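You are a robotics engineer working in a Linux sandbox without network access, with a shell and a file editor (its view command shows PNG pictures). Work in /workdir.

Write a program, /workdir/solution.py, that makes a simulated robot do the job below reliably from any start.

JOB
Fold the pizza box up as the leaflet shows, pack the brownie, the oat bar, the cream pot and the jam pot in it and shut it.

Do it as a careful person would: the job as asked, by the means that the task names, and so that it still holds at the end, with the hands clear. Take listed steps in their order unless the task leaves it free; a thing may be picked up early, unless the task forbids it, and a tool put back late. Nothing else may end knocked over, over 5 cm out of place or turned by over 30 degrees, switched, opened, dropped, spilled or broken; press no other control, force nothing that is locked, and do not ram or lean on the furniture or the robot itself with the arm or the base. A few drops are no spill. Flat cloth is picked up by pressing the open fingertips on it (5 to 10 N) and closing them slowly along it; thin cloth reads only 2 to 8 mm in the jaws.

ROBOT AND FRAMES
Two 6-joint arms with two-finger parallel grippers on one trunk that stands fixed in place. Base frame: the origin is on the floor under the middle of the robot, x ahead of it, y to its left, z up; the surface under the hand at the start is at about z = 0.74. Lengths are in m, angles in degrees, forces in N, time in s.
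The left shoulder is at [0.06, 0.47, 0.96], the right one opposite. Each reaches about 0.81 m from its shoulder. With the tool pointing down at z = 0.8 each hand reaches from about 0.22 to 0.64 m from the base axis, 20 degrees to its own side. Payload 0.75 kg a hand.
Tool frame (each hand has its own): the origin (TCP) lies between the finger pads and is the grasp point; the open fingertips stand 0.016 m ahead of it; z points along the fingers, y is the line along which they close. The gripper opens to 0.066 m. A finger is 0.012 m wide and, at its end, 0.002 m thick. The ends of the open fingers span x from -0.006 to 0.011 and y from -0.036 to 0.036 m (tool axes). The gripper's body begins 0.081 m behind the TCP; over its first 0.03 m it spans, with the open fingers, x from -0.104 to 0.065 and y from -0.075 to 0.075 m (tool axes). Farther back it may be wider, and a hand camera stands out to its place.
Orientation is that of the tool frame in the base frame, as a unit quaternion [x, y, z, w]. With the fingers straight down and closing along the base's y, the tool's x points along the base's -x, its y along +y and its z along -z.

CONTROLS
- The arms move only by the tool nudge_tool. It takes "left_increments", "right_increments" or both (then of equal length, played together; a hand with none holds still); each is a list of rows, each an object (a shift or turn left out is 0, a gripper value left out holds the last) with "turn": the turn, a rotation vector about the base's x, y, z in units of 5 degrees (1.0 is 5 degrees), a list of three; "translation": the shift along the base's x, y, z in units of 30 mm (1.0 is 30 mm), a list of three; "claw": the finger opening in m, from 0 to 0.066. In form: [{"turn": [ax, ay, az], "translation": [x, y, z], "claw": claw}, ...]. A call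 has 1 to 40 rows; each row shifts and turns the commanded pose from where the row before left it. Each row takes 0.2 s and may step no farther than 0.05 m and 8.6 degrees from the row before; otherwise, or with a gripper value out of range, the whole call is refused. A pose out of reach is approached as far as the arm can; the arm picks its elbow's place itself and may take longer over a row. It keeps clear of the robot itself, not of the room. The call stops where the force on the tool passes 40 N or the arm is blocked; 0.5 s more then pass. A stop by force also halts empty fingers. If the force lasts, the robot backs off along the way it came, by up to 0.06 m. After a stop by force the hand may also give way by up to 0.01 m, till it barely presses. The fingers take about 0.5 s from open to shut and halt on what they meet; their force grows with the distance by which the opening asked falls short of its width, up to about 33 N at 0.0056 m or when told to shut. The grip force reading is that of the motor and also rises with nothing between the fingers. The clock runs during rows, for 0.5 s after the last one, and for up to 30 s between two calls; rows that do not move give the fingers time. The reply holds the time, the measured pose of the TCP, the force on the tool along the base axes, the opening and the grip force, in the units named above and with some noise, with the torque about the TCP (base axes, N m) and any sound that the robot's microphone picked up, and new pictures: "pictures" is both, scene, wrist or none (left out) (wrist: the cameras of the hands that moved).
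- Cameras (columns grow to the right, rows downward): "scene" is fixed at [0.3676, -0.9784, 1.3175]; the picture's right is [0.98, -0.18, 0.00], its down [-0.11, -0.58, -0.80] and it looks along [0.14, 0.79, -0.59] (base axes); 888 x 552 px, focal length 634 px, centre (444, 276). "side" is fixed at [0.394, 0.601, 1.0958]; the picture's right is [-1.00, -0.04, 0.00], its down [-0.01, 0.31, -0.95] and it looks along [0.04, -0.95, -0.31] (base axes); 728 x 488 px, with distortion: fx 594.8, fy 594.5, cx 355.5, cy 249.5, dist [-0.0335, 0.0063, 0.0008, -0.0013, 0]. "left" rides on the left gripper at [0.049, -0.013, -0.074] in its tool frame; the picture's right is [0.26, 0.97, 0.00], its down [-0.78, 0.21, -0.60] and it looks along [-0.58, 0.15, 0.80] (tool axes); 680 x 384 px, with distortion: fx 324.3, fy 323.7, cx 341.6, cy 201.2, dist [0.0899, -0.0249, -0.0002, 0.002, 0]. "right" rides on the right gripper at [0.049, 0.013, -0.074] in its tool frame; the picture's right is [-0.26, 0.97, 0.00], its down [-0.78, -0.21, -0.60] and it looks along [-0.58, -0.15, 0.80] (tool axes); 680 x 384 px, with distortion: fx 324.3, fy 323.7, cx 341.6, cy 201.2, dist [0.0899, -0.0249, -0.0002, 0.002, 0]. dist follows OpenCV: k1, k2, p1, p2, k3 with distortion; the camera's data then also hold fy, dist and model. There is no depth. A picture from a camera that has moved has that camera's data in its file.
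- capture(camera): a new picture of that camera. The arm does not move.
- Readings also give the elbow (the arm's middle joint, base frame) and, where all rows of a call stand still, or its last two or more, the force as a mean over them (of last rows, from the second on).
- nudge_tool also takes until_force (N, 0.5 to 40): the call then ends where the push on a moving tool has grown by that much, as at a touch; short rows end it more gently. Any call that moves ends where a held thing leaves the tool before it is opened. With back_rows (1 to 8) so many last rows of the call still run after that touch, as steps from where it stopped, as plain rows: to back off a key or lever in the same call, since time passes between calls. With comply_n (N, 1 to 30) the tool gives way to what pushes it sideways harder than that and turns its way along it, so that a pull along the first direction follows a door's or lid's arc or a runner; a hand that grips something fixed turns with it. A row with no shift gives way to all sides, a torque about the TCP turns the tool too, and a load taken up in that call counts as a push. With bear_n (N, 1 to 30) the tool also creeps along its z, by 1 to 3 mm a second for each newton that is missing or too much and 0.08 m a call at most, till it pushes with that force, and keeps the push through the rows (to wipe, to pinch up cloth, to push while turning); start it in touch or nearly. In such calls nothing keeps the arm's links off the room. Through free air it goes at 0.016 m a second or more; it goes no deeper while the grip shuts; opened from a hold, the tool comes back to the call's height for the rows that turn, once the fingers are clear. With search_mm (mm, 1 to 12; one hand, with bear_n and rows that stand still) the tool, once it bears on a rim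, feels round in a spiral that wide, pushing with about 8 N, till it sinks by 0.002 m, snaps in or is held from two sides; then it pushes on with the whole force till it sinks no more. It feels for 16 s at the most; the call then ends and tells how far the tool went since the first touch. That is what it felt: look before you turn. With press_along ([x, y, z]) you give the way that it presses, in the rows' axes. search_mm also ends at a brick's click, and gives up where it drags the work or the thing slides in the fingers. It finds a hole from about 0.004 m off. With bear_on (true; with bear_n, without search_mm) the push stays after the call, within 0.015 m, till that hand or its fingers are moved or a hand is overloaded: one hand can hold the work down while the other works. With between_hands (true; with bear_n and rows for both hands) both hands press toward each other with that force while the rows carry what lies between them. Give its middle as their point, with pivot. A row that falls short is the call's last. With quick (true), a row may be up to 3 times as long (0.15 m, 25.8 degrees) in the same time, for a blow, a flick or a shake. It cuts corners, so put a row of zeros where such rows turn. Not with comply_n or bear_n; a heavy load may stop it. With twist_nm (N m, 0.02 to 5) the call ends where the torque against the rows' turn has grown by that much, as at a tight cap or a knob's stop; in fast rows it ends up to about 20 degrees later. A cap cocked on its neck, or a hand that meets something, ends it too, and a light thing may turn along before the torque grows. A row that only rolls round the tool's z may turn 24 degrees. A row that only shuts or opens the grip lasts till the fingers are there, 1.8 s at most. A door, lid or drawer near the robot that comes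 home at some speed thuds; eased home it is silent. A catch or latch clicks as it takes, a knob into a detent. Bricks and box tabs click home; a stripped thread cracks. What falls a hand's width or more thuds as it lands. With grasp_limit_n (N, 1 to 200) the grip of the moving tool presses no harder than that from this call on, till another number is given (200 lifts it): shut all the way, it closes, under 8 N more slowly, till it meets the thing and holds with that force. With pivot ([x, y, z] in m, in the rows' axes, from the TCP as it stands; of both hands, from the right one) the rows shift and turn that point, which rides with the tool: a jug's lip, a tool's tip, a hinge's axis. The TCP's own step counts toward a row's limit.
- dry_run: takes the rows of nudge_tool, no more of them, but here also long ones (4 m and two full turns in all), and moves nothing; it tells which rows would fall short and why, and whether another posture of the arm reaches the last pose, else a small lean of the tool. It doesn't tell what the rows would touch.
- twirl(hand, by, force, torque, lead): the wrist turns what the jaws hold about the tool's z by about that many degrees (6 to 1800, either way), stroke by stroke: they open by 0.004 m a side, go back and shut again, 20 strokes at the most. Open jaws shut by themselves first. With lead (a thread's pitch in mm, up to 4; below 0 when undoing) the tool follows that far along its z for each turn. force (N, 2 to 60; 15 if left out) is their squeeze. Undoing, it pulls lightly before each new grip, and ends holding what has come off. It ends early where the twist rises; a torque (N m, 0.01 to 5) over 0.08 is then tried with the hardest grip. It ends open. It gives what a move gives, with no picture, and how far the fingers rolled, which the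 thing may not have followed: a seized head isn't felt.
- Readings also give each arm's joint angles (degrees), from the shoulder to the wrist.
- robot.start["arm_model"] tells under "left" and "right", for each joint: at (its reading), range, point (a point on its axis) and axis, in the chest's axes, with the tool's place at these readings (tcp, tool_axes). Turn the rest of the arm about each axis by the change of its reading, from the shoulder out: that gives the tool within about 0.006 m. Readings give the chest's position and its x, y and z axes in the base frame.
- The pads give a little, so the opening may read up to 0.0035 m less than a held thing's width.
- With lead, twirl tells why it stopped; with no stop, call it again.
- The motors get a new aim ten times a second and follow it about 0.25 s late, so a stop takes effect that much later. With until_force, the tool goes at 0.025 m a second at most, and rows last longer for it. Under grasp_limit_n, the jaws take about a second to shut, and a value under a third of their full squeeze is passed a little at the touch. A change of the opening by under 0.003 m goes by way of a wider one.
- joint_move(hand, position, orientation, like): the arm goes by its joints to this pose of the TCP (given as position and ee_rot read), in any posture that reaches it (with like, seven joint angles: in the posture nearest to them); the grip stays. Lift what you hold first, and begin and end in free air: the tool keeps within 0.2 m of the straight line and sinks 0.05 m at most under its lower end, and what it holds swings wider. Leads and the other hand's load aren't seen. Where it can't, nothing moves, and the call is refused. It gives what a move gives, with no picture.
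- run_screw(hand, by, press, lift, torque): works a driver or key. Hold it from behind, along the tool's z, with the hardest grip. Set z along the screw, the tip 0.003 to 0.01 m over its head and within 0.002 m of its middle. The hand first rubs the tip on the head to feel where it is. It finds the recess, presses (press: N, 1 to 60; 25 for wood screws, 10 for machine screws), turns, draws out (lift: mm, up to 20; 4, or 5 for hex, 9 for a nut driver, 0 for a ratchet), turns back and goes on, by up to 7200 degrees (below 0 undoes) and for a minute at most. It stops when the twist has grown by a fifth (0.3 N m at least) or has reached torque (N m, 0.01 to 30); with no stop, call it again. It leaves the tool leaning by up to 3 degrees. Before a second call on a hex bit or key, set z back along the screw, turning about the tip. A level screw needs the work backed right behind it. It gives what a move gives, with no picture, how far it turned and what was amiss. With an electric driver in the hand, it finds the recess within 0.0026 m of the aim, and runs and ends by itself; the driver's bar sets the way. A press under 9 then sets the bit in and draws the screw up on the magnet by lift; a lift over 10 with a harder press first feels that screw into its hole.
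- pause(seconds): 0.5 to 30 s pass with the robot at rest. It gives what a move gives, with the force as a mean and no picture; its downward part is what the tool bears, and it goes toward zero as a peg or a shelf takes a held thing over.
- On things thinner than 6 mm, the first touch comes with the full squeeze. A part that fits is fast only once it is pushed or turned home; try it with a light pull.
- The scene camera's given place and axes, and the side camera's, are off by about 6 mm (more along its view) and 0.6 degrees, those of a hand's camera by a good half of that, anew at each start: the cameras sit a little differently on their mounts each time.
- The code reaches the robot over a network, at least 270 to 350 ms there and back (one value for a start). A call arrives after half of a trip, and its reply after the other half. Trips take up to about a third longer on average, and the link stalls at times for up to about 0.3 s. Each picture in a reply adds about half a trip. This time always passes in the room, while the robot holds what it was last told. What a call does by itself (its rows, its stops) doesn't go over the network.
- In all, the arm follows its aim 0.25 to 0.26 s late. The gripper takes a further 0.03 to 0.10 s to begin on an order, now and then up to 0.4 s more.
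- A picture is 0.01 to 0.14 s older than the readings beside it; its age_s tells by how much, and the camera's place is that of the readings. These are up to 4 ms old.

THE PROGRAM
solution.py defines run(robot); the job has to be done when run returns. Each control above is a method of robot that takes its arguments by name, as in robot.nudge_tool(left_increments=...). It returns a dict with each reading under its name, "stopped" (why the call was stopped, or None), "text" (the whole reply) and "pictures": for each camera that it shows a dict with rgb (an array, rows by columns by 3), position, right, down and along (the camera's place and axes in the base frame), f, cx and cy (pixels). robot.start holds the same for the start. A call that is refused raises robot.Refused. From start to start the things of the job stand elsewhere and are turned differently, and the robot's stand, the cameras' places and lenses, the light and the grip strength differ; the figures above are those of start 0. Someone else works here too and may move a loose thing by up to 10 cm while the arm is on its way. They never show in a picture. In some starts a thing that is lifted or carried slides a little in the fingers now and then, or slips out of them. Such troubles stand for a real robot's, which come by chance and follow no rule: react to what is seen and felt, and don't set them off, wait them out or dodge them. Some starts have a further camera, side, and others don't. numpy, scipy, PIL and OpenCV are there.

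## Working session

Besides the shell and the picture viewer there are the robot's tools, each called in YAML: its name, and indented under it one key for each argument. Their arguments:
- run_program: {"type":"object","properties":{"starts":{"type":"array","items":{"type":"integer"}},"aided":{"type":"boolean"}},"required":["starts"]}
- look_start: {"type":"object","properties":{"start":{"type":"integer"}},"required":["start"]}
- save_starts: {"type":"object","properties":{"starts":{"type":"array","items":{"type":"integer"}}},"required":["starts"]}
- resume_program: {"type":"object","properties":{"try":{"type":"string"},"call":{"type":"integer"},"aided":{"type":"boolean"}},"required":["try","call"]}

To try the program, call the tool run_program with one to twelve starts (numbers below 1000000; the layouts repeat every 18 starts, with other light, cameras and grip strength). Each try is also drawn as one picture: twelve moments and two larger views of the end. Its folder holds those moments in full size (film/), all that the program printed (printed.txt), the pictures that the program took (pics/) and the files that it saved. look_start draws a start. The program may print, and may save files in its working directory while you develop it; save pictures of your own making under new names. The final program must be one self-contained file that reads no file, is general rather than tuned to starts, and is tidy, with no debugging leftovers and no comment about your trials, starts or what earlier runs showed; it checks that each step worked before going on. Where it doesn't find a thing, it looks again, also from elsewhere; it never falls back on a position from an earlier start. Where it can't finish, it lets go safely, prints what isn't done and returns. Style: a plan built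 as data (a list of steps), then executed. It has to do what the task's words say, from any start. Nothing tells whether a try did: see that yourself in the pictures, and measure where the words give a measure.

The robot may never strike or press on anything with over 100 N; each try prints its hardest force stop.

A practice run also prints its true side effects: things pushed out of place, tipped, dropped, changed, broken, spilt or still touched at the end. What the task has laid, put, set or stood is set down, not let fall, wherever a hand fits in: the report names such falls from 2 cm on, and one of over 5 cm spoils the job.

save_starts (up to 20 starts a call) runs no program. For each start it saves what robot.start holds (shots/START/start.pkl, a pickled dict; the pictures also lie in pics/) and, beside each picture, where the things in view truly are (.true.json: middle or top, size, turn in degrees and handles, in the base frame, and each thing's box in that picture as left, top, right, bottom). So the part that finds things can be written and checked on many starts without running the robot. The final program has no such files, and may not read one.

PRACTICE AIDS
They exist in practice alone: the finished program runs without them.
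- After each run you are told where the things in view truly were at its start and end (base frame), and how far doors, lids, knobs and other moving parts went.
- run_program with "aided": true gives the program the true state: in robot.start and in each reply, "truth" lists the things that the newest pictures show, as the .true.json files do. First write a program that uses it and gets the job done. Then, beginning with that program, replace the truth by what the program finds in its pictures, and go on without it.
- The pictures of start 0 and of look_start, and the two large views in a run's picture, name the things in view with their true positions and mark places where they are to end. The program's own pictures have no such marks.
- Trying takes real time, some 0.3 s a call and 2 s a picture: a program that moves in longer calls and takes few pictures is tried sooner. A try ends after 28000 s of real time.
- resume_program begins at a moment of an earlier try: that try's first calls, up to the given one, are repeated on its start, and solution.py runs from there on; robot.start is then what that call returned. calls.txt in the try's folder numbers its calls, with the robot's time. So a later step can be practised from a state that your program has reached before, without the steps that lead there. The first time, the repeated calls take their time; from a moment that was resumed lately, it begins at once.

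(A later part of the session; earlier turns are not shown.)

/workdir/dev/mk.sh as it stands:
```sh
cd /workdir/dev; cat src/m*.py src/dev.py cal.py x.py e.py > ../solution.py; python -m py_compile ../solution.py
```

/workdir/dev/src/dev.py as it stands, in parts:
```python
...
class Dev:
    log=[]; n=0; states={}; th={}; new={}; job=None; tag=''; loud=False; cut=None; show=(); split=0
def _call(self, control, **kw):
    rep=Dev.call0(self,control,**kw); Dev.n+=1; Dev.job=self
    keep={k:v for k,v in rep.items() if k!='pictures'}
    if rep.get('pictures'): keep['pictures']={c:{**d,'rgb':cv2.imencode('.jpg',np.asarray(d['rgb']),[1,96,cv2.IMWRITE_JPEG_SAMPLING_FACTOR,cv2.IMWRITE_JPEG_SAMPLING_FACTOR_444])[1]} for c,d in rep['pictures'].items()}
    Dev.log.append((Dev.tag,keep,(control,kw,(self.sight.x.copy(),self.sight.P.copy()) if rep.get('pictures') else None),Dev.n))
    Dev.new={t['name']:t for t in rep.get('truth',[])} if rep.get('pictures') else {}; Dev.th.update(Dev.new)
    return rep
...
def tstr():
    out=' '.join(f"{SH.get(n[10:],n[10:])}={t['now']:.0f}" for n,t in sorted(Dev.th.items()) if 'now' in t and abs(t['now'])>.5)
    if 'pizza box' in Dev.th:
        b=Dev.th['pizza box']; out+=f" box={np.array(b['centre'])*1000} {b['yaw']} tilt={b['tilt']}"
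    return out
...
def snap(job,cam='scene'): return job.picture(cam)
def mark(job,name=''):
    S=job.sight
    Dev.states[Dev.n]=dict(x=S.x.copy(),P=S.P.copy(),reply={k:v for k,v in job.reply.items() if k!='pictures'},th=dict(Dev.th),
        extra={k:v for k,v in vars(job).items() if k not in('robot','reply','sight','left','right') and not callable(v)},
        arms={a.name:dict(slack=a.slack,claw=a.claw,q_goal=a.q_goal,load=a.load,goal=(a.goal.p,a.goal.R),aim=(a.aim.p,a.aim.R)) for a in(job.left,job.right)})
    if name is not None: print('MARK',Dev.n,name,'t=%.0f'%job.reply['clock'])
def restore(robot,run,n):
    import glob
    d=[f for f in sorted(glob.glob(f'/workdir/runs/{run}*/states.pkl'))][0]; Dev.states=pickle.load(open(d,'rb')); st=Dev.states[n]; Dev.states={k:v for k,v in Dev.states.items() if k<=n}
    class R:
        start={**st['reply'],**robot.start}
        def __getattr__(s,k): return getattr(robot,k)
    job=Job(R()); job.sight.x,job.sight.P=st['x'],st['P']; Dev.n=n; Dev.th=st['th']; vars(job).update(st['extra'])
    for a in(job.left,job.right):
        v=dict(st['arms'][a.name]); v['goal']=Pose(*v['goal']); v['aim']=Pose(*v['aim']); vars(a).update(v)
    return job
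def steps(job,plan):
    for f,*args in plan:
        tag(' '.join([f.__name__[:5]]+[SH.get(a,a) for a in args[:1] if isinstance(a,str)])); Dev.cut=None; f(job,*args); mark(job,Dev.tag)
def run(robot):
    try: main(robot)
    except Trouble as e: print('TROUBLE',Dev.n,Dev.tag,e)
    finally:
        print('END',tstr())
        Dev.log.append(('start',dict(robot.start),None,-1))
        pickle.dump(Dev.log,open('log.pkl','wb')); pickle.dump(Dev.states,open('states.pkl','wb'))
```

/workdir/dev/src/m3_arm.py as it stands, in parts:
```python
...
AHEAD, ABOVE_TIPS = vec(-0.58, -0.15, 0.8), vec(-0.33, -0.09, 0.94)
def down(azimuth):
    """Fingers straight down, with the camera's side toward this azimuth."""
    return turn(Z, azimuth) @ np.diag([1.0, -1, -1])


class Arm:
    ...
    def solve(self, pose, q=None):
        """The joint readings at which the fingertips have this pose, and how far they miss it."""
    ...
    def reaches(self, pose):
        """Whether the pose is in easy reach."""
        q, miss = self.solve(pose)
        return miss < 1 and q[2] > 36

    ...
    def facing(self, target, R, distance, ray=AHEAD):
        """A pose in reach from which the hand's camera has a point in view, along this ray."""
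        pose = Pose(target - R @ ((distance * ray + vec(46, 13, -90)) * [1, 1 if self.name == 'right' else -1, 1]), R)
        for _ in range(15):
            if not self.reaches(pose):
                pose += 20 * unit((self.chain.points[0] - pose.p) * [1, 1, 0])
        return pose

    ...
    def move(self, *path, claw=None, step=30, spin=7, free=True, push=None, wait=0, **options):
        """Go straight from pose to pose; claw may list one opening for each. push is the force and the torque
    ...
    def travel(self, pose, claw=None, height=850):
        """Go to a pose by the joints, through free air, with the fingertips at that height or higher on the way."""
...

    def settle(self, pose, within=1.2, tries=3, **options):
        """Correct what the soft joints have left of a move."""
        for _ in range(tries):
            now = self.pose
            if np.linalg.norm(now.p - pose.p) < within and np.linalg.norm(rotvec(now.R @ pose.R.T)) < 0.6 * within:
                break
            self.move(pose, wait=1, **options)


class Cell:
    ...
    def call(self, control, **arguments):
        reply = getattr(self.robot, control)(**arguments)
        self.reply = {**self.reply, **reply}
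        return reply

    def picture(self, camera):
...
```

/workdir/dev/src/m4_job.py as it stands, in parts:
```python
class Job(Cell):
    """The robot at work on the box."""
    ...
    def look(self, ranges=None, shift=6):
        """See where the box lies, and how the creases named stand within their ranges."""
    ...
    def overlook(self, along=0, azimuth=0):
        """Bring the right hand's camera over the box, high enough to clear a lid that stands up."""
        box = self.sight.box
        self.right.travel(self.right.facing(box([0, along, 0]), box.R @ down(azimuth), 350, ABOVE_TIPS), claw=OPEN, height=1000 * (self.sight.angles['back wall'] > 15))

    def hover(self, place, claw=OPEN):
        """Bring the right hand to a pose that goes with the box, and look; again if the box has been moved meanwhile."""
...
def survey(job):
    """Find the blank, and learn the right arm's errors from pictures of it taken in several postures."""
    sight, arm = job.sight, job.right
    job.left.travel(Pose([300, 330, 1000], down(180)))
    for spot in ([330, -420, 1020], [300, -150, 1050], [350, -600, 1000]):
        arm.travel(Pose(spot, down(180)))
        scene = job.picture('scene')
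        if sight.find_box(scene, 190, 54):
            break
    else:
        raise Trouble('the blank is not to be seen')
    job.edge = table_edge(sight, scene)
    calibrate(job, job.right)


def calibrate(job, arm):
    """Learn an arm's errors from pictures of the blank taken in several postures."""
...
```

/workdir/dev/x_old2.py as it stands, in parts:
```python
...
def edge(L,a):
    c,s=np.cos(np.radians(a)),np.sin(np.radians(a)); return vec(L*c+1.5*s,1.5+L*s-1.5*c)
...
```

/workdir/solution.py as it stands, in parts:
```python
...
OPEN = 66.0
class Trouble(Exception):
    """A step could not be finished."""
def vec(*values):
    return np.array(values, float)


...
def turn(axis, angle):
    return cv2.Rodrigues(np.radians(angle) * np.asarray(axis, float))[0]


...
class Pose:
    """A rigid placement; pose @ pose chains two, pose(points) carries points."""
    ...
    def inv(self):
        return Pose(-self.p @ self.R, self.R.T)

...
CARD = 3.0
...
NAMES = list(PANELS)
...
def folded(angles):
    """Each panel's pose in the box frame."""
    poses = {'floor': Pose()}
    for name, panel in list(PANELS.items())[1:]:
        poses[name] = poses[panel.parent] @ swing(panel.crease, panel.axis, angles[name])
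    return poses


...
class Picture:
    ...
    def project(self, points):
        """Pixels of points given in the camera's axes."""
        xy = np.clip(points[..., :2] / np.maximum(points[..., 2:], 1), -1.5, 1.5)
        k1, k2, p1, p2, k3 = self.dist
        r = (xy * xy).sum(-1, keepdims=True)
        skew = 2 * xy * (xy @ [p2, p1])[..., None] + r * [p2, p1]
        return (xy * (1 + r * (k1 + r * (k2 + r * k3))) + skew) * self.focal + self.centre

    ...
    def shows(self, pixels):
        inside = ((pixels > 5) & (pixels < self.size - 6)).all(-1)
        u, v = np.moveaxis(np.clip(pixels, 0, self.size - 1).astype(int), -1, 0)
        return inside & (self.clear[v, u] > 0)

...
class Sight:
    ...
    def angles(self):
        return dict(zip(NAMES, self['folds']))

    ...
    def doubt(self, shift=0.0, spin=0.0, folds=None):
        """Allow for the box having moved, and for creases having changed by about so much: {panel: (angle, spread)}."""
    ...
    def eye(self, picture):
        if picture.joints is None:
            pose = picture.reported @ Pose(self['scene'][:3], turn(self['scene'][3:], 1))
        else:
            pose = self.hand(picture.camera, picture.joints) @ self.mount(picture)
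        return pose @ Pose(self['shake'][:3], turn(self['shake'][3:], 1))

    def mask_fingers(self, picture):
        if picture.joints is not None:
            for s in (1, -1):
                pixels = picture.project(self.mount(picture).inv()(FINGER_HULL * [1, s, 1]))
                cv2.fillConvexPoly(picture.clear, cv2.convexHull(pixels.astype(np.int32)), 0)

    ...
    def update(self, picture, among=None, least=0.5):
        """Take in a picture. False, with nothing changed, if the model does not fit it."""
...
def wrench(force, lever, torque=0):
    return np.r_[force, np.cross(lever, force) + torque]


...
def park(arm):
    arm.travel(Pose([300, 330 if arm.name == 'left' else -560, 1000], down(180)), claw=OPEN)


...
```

View /workdir/dev/a.png

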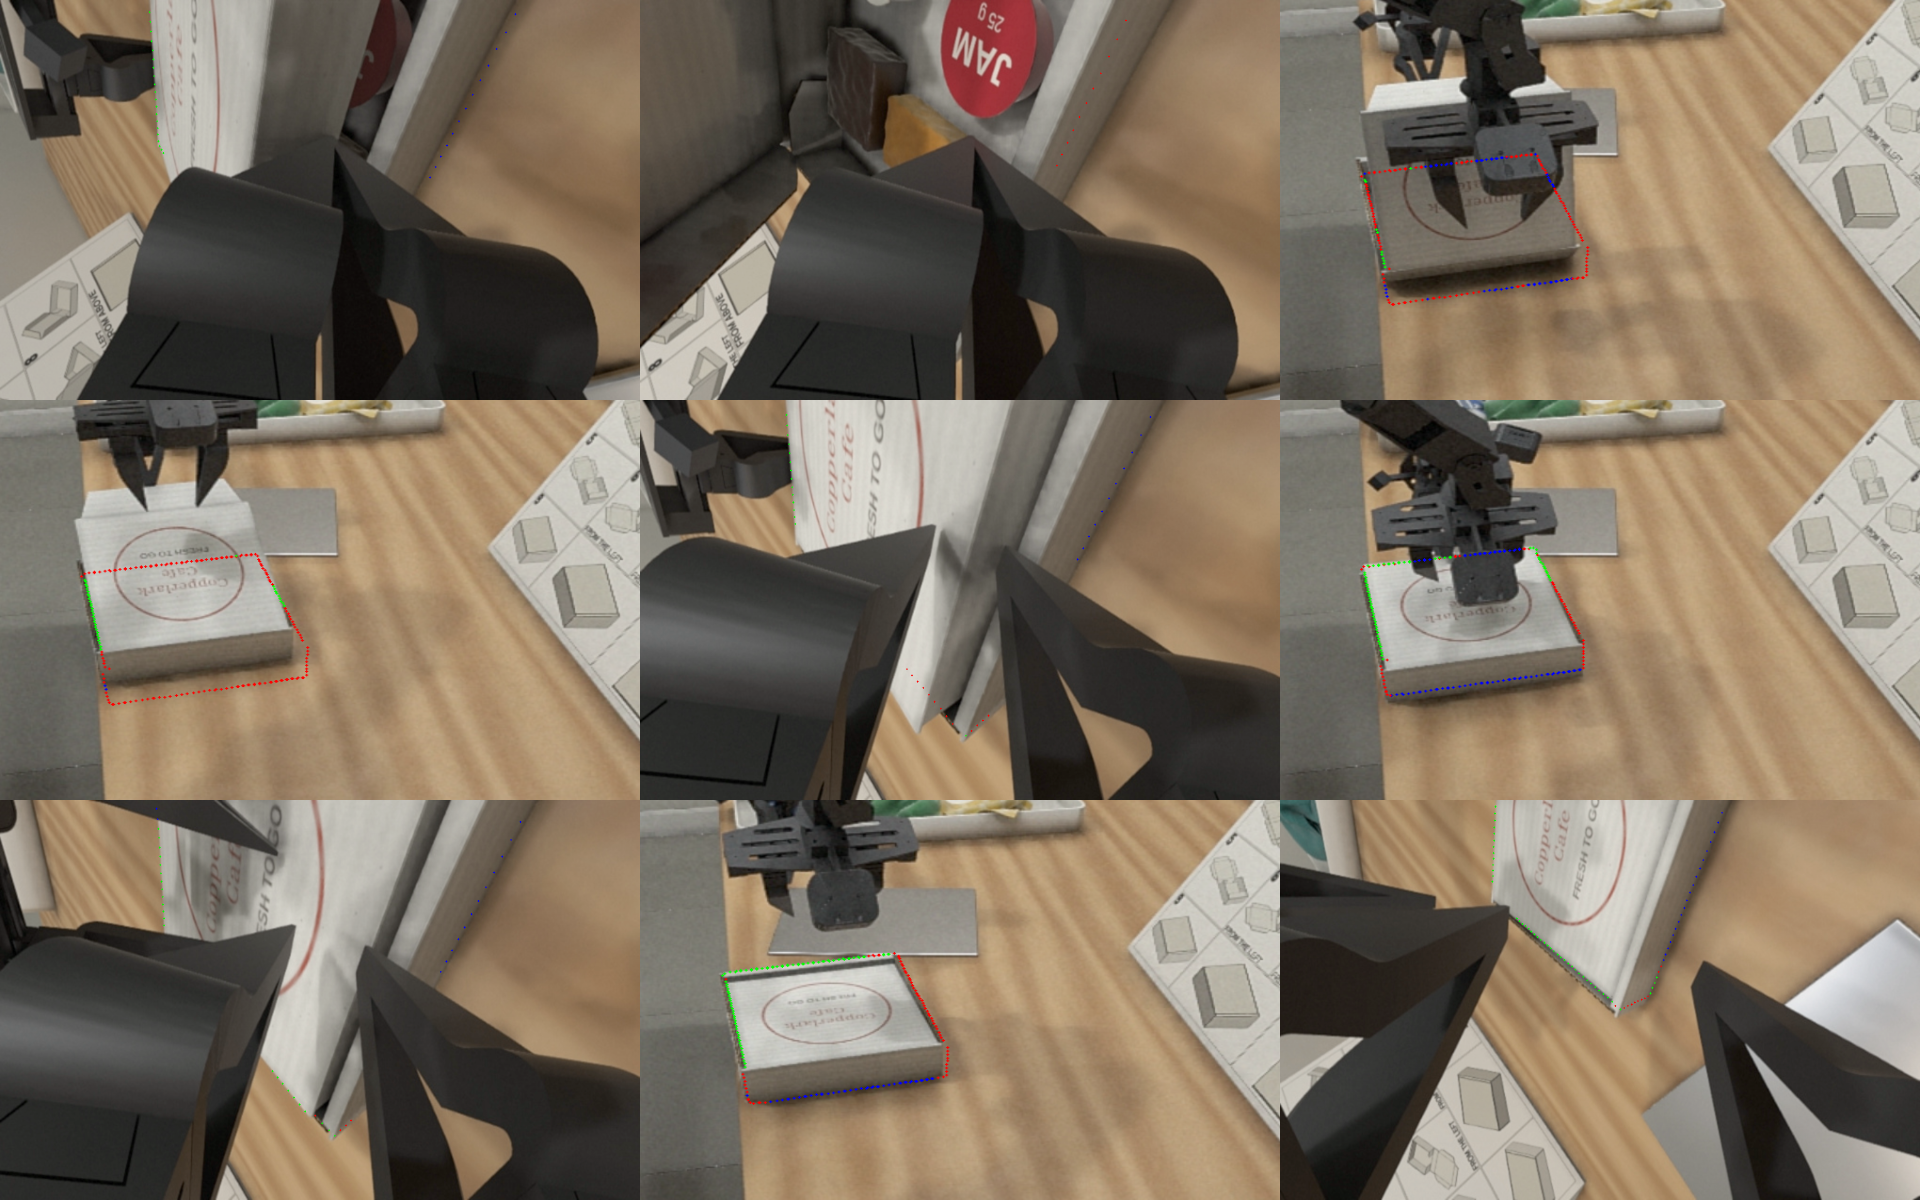

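```bash
cd /workdir/dev; cat > src/m6_lid.py <<'E'


def lid_pose(rise):
    """The lid's pose in the box frame, with its plane so far up from lying open: first the back wall turns, then the lid on it."""
    return folded({**dict.fromkeys(NAMES, 0), 'back wall': min(rise, 90), 'lid': max(0, rise - 90)})['lid']


def poke(job, y, z, opening=0):
    """The pose with the left hand's lower fingertip here, coming down from in front of the box."""
    return job.sight.box @ Pose(vec(10, y, z) + opening / 8 ** 0.5 * (Y + Z), turn(X, 45) @ down(0))


def face_front(job):
    """Bring the left hand in front of the box, and see where the box lies from there."""
    job.left.travel(poke(job, -130, 110), claw=OPEN)
    job.sight.doubt(2, 0.5)
    job.sight.update(job.picture('left'))


def hold_front(job):
    """Press on the front wall with the left hand, to keep the box down and in its place."""
    arm = job.left
    job.right.park()
    calibrate(job, arm)
    face_front(job)
    arm.move(poke(job, -101, 74), poke(job, -82.4, 53), claw=0, step=10)
    arm.settle(poke(job, -82.4, 51))
    arm.move(poke(job, -82.4, 44.6), push=wrench(-13 * Z, 0 * Z), wait=2, free=False)
    job.sight.doubt(folds={'wall top': (90, 3), 'inner wall': (89, 3)})


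def let_go(job):
    arm = job.left
    arm.move(arm.goal + 4 * Z, push=np.zeros(6), free=False, wait=1)
    arm.move(arm.goal + 20 * Z, poke(job, -150, 130), step=15)
    arm.park()


def lift_lid(job):
    """Lift the lid by its left wing, far enough for it to stay clear of the table."""
    sight, arm = job.sight, job.right

    def grip(rise):
        return sight.box @ Pose(lid_pose(rise)(vec(-80, 255, 20)), turn(X, min(0.4 * rise, 25)) @ down(-90))

    for _ in range(3):
        start = max(0, sight.angles['back wall'])
        job.hover(lambda: grip(start) + 80 * Z)
        arm.move(grip(start) + 35 * Z, grip(start), claw=30, step=12)
        arm.settle(grip(start))
        arm.move(arm.goal, claw=0, wait=5, free=False, grasp_limit_n=10)
        arm.move(*map(grip, np.arange(start + 3, 73, 3)), free=False, wait=10)
        arm.move(*map(grip, range(69, 29, -3)), free=False, wait=2)
        arm.move(arm.goal, claw=30, wait=3, free=False, grasp_limit_n=200)
        arm.move(arm.goal + 60 * Z, arm.goal + 100 * Z, claw=[30, OPEN])
        sight.doubt(folds={'lid': (0, 4), 'left lid wing': (92, 4)})
        job.look({'back wall': (0, 50)}, 3)
        if sight.angles['back wall'] + sight.angles['lid'] > 12:
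            return
    raise Trouble('the lid does not come up')


def behind_lid(job, rise, out=0):
    """The pose with the right fingertips on the lid's outside, near its far edge."""
    tilt = np.interp(rise, [90, 160], [45, 25])
    corner = 4.8 * abs(np.sin(np.radians(180 - rise - tilt)))
    return job.sight.box @ Pose(lid_pose(rise)(vec(0, np.interp(rise, [120, 160], [285, 255]) + out, -corner)), turn(X, -tilt) @ down(-90))


def push_lid(job, start, end, **options):
    job.right.move(*(behind_lid(job, rise) for rise in np.linspace(start, end, int(abs(end - start) / 3) + 2)[1:]), **options)


def swing_lid(job, end, **options):
    """Get behind the lid with the right hand and push it over."""
    start = np.clip(job.sight.angles['back wall'] + job.sight.angles['lid'] - 16, 8, 90)
    job.right.travel(behind_lid(job, start, 65), claw=44, height=1020)
    job.right.move(behind_lid(job, start), step=15)
    push_lid(job, start, end, **options)


def raise_lid(job):
    """Fold the back wall up against the ears, and let the lid come back to where it stands open by itself."""
    swing_lid(job, 125, wait=10)
    push_lid(job, 125, 50)
    job.right.move(behind_lid(job, 50, 70))
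    job.sight.doubt(folds={'back wall': (40, 1), 'lid': (12, 4), 'right back ear': (88, 3), 'left back ear': (88, 3)})
    job.overlook()
    job.look({'back wall': (20, 70)}, 3)


def lid_covers(job, picture, rise):
    """Whether a hand's picture shows white card all over where the lid would be."""
    points = lid_pose(rise)(np.mgrid[-70:71:7, 150:300:7, 0:1].reshape(3, -1).T)
    job.sight.mask_fingers(picture)
    pixels = picture.project((job.sight.eye(picture).inv() @ job.sight.box)(points))
    u, v = pixels[picture.shows(pixels)].astype(int).T
    return len(u) > 20 and np.mean(picture.blue[v, u] > 0.6 * picture.bright) > 0.7


def tuck_flap(job):
    """Bring the lid down with the right hand and take it over with the left, one fingertip on the lid and one on its flap.
    Then, with the right hand standing behind the box as a stop, lead the flap down behind the front wall."""
    sight, right, left, opening = job.sight, job.right, job.left, 24

    def stop(back, z):
        return sight.box @ Pose([0, 105.4 + back, z], turn(X, -3) @ down(-90))

    for _ in range(3):
        face_front(job)
        left.move(poke(job, -126, 70), poke(job, -106, 33), poke(job, -97.5, 27), claw=0, step=12)
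        left.settle(poke(job, -95.4, 27))
        swing_lid(job, 160)
        right.settle(behind_lid(job, 160))
        left.move(poke(job, -119, 44), poke(job, -129, 79), poke(job, -115, 105, opening), poke(job, -95, 97, opening), claw=[0, 0, opening, opening], step=12)
        left.settle(poke(job, -92, 95, opening))
        left.move(poke(job, -83, 87, opening), step=4)
        left.settle(poke(job, -83, 87, opening), tries=2)
        right.move(right.goal + 25 * Z, stop(30, 95), stop(20, 25), stop(16, 6), step=20)
        right.settle(stop(0, 4))
        right.move(stop(0, 0), push=wrench(-18 * Z, 0 * Z), free=False, wait=2)
        for y, z in [(-80, 78), (-78, 68), (-78, 58), (-79, 49.5), (-86, 49.5)]:
            left.move(poke(job, y, z, opening), step=5)
            left.settle(poke(job, y, z, opening))
        right.move(right.goal + 3 * Z, push=np.zeros(6), free=False)
        right.move(stop(15, 20), stop(70, 50), stop(90, 130))
        if lid_covers(job, job.picture('left'), 173):
            return
        left.move(poke(job, -100, 62, opening), poke(job, -150, 130))
        left.park()
        sight.doubt(folds={'lid': (44, 5)})
        job.overlook()
        job.look({'back wall': (30, 80)}, 20)
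    raise Trouble('the flap does not go in')


def press_lid(job):
    """Press the lid home, take both hands away and see that it stays shut."""
    sight, right, left = job.sight, job.right, job.left
    for _ in range(3):
        right.travel(behind_lid(job, 160) + 20 * Z, claw=44)
        right.move(behind_lid(job, 168), step=15)
        push_lid(job, 168, 178)
        right.settle(behind_lid(job, 178))
        if left.claw < OPEN:
            left.move(poke(job, -100, 62, 24), poke(job, -135, 100, 24), poke(job, -150, 130), claw=[24, 24, OPEN], step=15)
            left.park()
        push_lid(job, 178, 181)
        right.settle(behind_lid(job, 181))
        right.move(right.goal + 10 * Z, right.goal + 60 * Z, step=10)
        sight.doubt(folds={'back wall': (87.5, 1.5), 'lid flap': (87, 3)})
        job.overlook()
        job.look({'lid': (40, 100)}, 6)
        if sight.angles['back wall'] + sight.angles['lid'] > 174:
            right.park()
            return
    raise Trouble('the lid does not stay shut')
E
cat > src/m7_pack.py <<'E'


class Snack:
    """A thing to pack: its size, the turn that leaves it looking the same, and its spot in the box (x, y, azimuth)."""

    def __init__(self, name, size, symmetry, spot):
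        self.name, self.size, self.symmetry, self.spot = name, vec(*size), symmetry, spot
        self.pose = None


def snacks():
    return {snack.name: snack for snack in [
        Snack('brownie', (52, 52, 24), 90, (-27, 41, 90)), Snack('oat bar', (75, 40, 20), 180, (-30, -33, 90)),
        Snack('jam pot', (45, 45, 21), 30, (32, -42, 90)), Snack('cream pot', (45, 45, 21), 30, (42, 29, 0))]}


def grip_at(place, azimuth, tilt):
    """The pose that holds a snack standing at this place, with the hand leaning toward its camera's side."""
    return Pose(place + 7 * Z, turn(Z, azimuth) @ turn(Y, tilt) @ down(0))


def choose_grips(arm, snack, place, azimuths, tilts):
    """The most upright poses in which an arm can take a snack and set it down at a place."""
    yaw = np.degrees(np.arctan2(*snack.pose.R[1::-1, 0]))
    for tilt in tilts:
        takes = [grip_at(snack.pose.p, yaw + change, tilt) for change in range(0, 360, snack.symmetry)]
        leaves = [grip_at(place, azimuth, tilt) for azimuth in azimuths]
        takes, leaves = ([pose for pose in poses if arm.reaches(pose) and arm.reaches(pose + 60 * Z)] for poses in (takes, leaves))
        if takes and leaves:
            return [min(poses, key=lambda pose: abs(arm.solve(pose)[0][5])) for poses in (takes, leaves)]
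    return None


def view(job, arm, point, distance):
    """A picture of a place on the table from a hand, with the other hand out of the way."""
    (job.left if arm is job.right else job.right).park()
    way = arm.chain.points[0] - point
    arm.travel(arm.facing(point, down(np.degrees(np.arctan2(way[1], way[0]))), distance, ABOVE_TIPS), claw=OPEN, height=950 * (arm is job.right))
    return job.picture(arm.name)


def carry(job, arm, snack, take, leave, clear):
    """Pick a snack up and set it down; give up as soon as it is not in the fingers."""
    def held():
        return snack.size[1] - 14 < arm.width < snack.size[1] + 5

    height = job.sight.box.p[2] + clear
    arm.travel(take + 55 * Z, claw=OPEN, height=0)
    arm.move(take + 30 * Z, step=15)
    arm.settle(take + 30 * Z)
    arm.move(take, step=8)
    arm.settle(take, tries=2)
    arm.move(arm.goal, claw=0, free=False, wait=6, grasp_limit_n=4)
    over = Pose([*leave.p[:2], height], leave.R)
    for stage in [lambda: arm.move(Pose([*take.p[:2], height], take.R), step=12), lambda: arm.travel(over, height=0), lambda: arm.settle(over, 2),
                  lambda: arm.move(leave + 10 * Z, step=10), lambda: arm.settle(leave + 8 * Z, tries=2),
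                  lambda: arm.move(leave, step=3, wait=1), lambda: arm.settle(leave, tries=1)]:
        if not held():
            break
        stage()
    snack.pose = Pose(arm.pose.p * [1, 1, 0] + (leave.p[2] - 7) * Z, leave.R @ take.R.T @ snack.pose.R)
    arm.move(arm.goal, claw=min(OPEN, snack.size[1] + 9), free=False, wait=4, grasp_limit_n=200)
    arm.move(arm.goal + 30 * Z, arm.goal + 60 * Z, claw=[arm.claw, OPEN], step=15)


def next_move(job, snack):
    """The arm that takes a snack on, its two poses and how high it carries: the right into the box, or the left to the right."""
    box = job.sight.box
    grips = choose_grips(job.right, snack, box([*snack.spot[:2], CARD]), job.sight['box'][3] + snack.spot[2] + vec(0, 180), (0, 10))
    if grips:
        return job.right, *grips, 66
    grips = choose_grips(job.left, snack, vec(max(job.edge + 45, 320), -56, box.p[2]), (120, 90, 150), (0, 10, 20, 30, 40))
    if grips:
        return job.left, *grips, 45
    raise Trouble(f'the {snack.name} is out of reach')


def in_box(job, snack):
    return np.abs(job.sight.box.inv()(snack.pose.p)[:2]).max() < 70


def pack(job, name):
    snack = job.snacks[name]
    for _ in range(6):
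        locate(job, snack)
        if in_box(job, snack):
            return
        arm, take, leave, clear = next_move(job, snack)
        carry(job, arm, snack, take, leave, clear)
    raise Trouble(f'the {name} is not in the box')
E
cat > src/m8_plan.py <<'E'


PLAN = [
    (survey,),
    (fold, 'right side', 85, 156),
    (set_station, 105, -275, 170),
    (fold, 'left side', 83, 156),
    (fold_ear, 'right front ear', 62, 125),
    (fold_ear, 'left front ear', 62, 125),
    (fold_ear, 'right back ear', 84, 152),
    (fold_ear, 'left back ear', 84, 152),
    (fold, 'wall top', 44, 113),
    (fold, 'front wall', 47, 93),
    (straighten, 'right side'),
    (straighten, 'left side'),
    (roll_in,),
    (set_station, 95, -350, 198),
    (fold, 'right lid wing', 85, 158),
    (fold, 'left lid wing', 85, 158),
    (fold, 'lid flap', 62, 118),
    (set_station, 75, -205, 187, 14),
    (hold_front,),
    (lift_lid,),
    (raise_lid,),
    (let_go,),
    (pack, 'brownie'),
    (pack, 'oat bar'),
    (pack, 'jam pot'),
    (pack, 'cream pot'),
    (tuck_flap,),
    (press_lid,)]
E
python - <<'E'
s=open('src/m3_arm.py').read()
s=s.replace('''    def settle(self''','''    def park(self):
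        """Get out of the other hand's way and out of the pictures."""
        pose = Pose([330, 260, 980], down(160)) if self.name == 'left' else Pose([330, -430, 1010], down(190))
        if np.linalg.norm(self.goal.p - pose.p) > 30:
            self.travel(pose, claw=OPEN, height=900 if self.name == 'left' else 1000)

    def settle(self''')
open('src/m3_arm.py','w').write(s)
s=open('src/m4_job.py').read()
s=s.replace("job.left.travel(Pose([300, 330, 1000], down(180)))","job.left.park()")
open('src/m4_job.py','w').write(s)
E
cat > e.py <<'E'


def locate(job, snack):
    if snack.name not in Dev.th: view(job,job.left,vec(470,150,745),380)
    def tru():
        t=Dev.th[snack.name]; c=1000*np.array(t['centre']); snack.pose=Pose([*c[:2],job.sight.box.p[2]+c[2]-snack.size[2]/2-739.3],turn(Z,t['yaw']))
    if snack.pose is None: tru()
    if in_box(job,snack):
        job.overlook(); job.look(shift=3); tru(); print('  packed',snack.name,job.sight.box.inv()(snack.pose.p),Dev.th[snack.name]['tilt']); return
    arm=next_move(job,snack)[0]
    view(job,arm,snack.pose.p+20*Z,210); tru()


def main(robot):
    job=Job(robot); Dev.th={t['name']:t for t in robot.start['truth']}; job.snacks=snacks()
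    steps(job,PLAN[:1]); print('edge',job.edge)
    for pt in ([470,130,745],[470,250,745]): view(job,job.left,vec(*pt),380)
    for s in snacks().values():
        if s.name in Dev.th: view(job,job.left,1000*np.array(Dev.th[s.name]['centre'])+[8,-8,8],210)
    job.left.park()
    steps(job,PLAN[1:])
    job.call('pause',seconds=10); snap(job)
E
python - <<'E'
s=open('src/dev.py').read()
s=s.replace("""if k not in('robot','reply','sight','left','right') and""","""if k not in('robot','reply','sight','left','right','snacks') and""")
s=s.replace("vars(job).update(st['extra'])","vars(job).update(st['extra']); job.snacks=snacks()")
s=s.replace("""    except Trouble as e: print('TROUBLE',Dev.n,Dev.tag,e)
    finally:
        print('END',tstr())""","""    except Trouble as e: print('TROUBLE',Dev.n,Dev.tag,e)
    except Exception: print('CRASH',Dev.n,Dev.tag,traceback.format_exc()[-900:])
    finally:
        print('END',tstr()); os.rename('dev.txt','dev.log') if os.path.exists('dev.txt') else 0; Dev.say(Dev.last[-2][:250],Dev.last[-1][:200],sep='\\n')""")
s=s.replace("def _call(self","""Dev.say=print; Dev.last=['','']
def print(*a):
    t=' '.join(map(str,a)); Dev.last.append(t); open('dev.txt','a').write(t+'\\n')
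def _call(self""")
open('src/dev.py','w').write(s)
E
sh mk.sh; python -c "
exec(open('/workdir/solution.py').read())"; cat mk.sh; ls /workdir/runs/078_start0
```

```text
cd /workdir/dev; cat src/m*.py src/dev.py cal.py x.py e.py > ../solution.py; python -m py_compile ../solution.py
calls.txt
film
film.png
log.pkl
pics
printed.txt
solution.py
states.pkl
```

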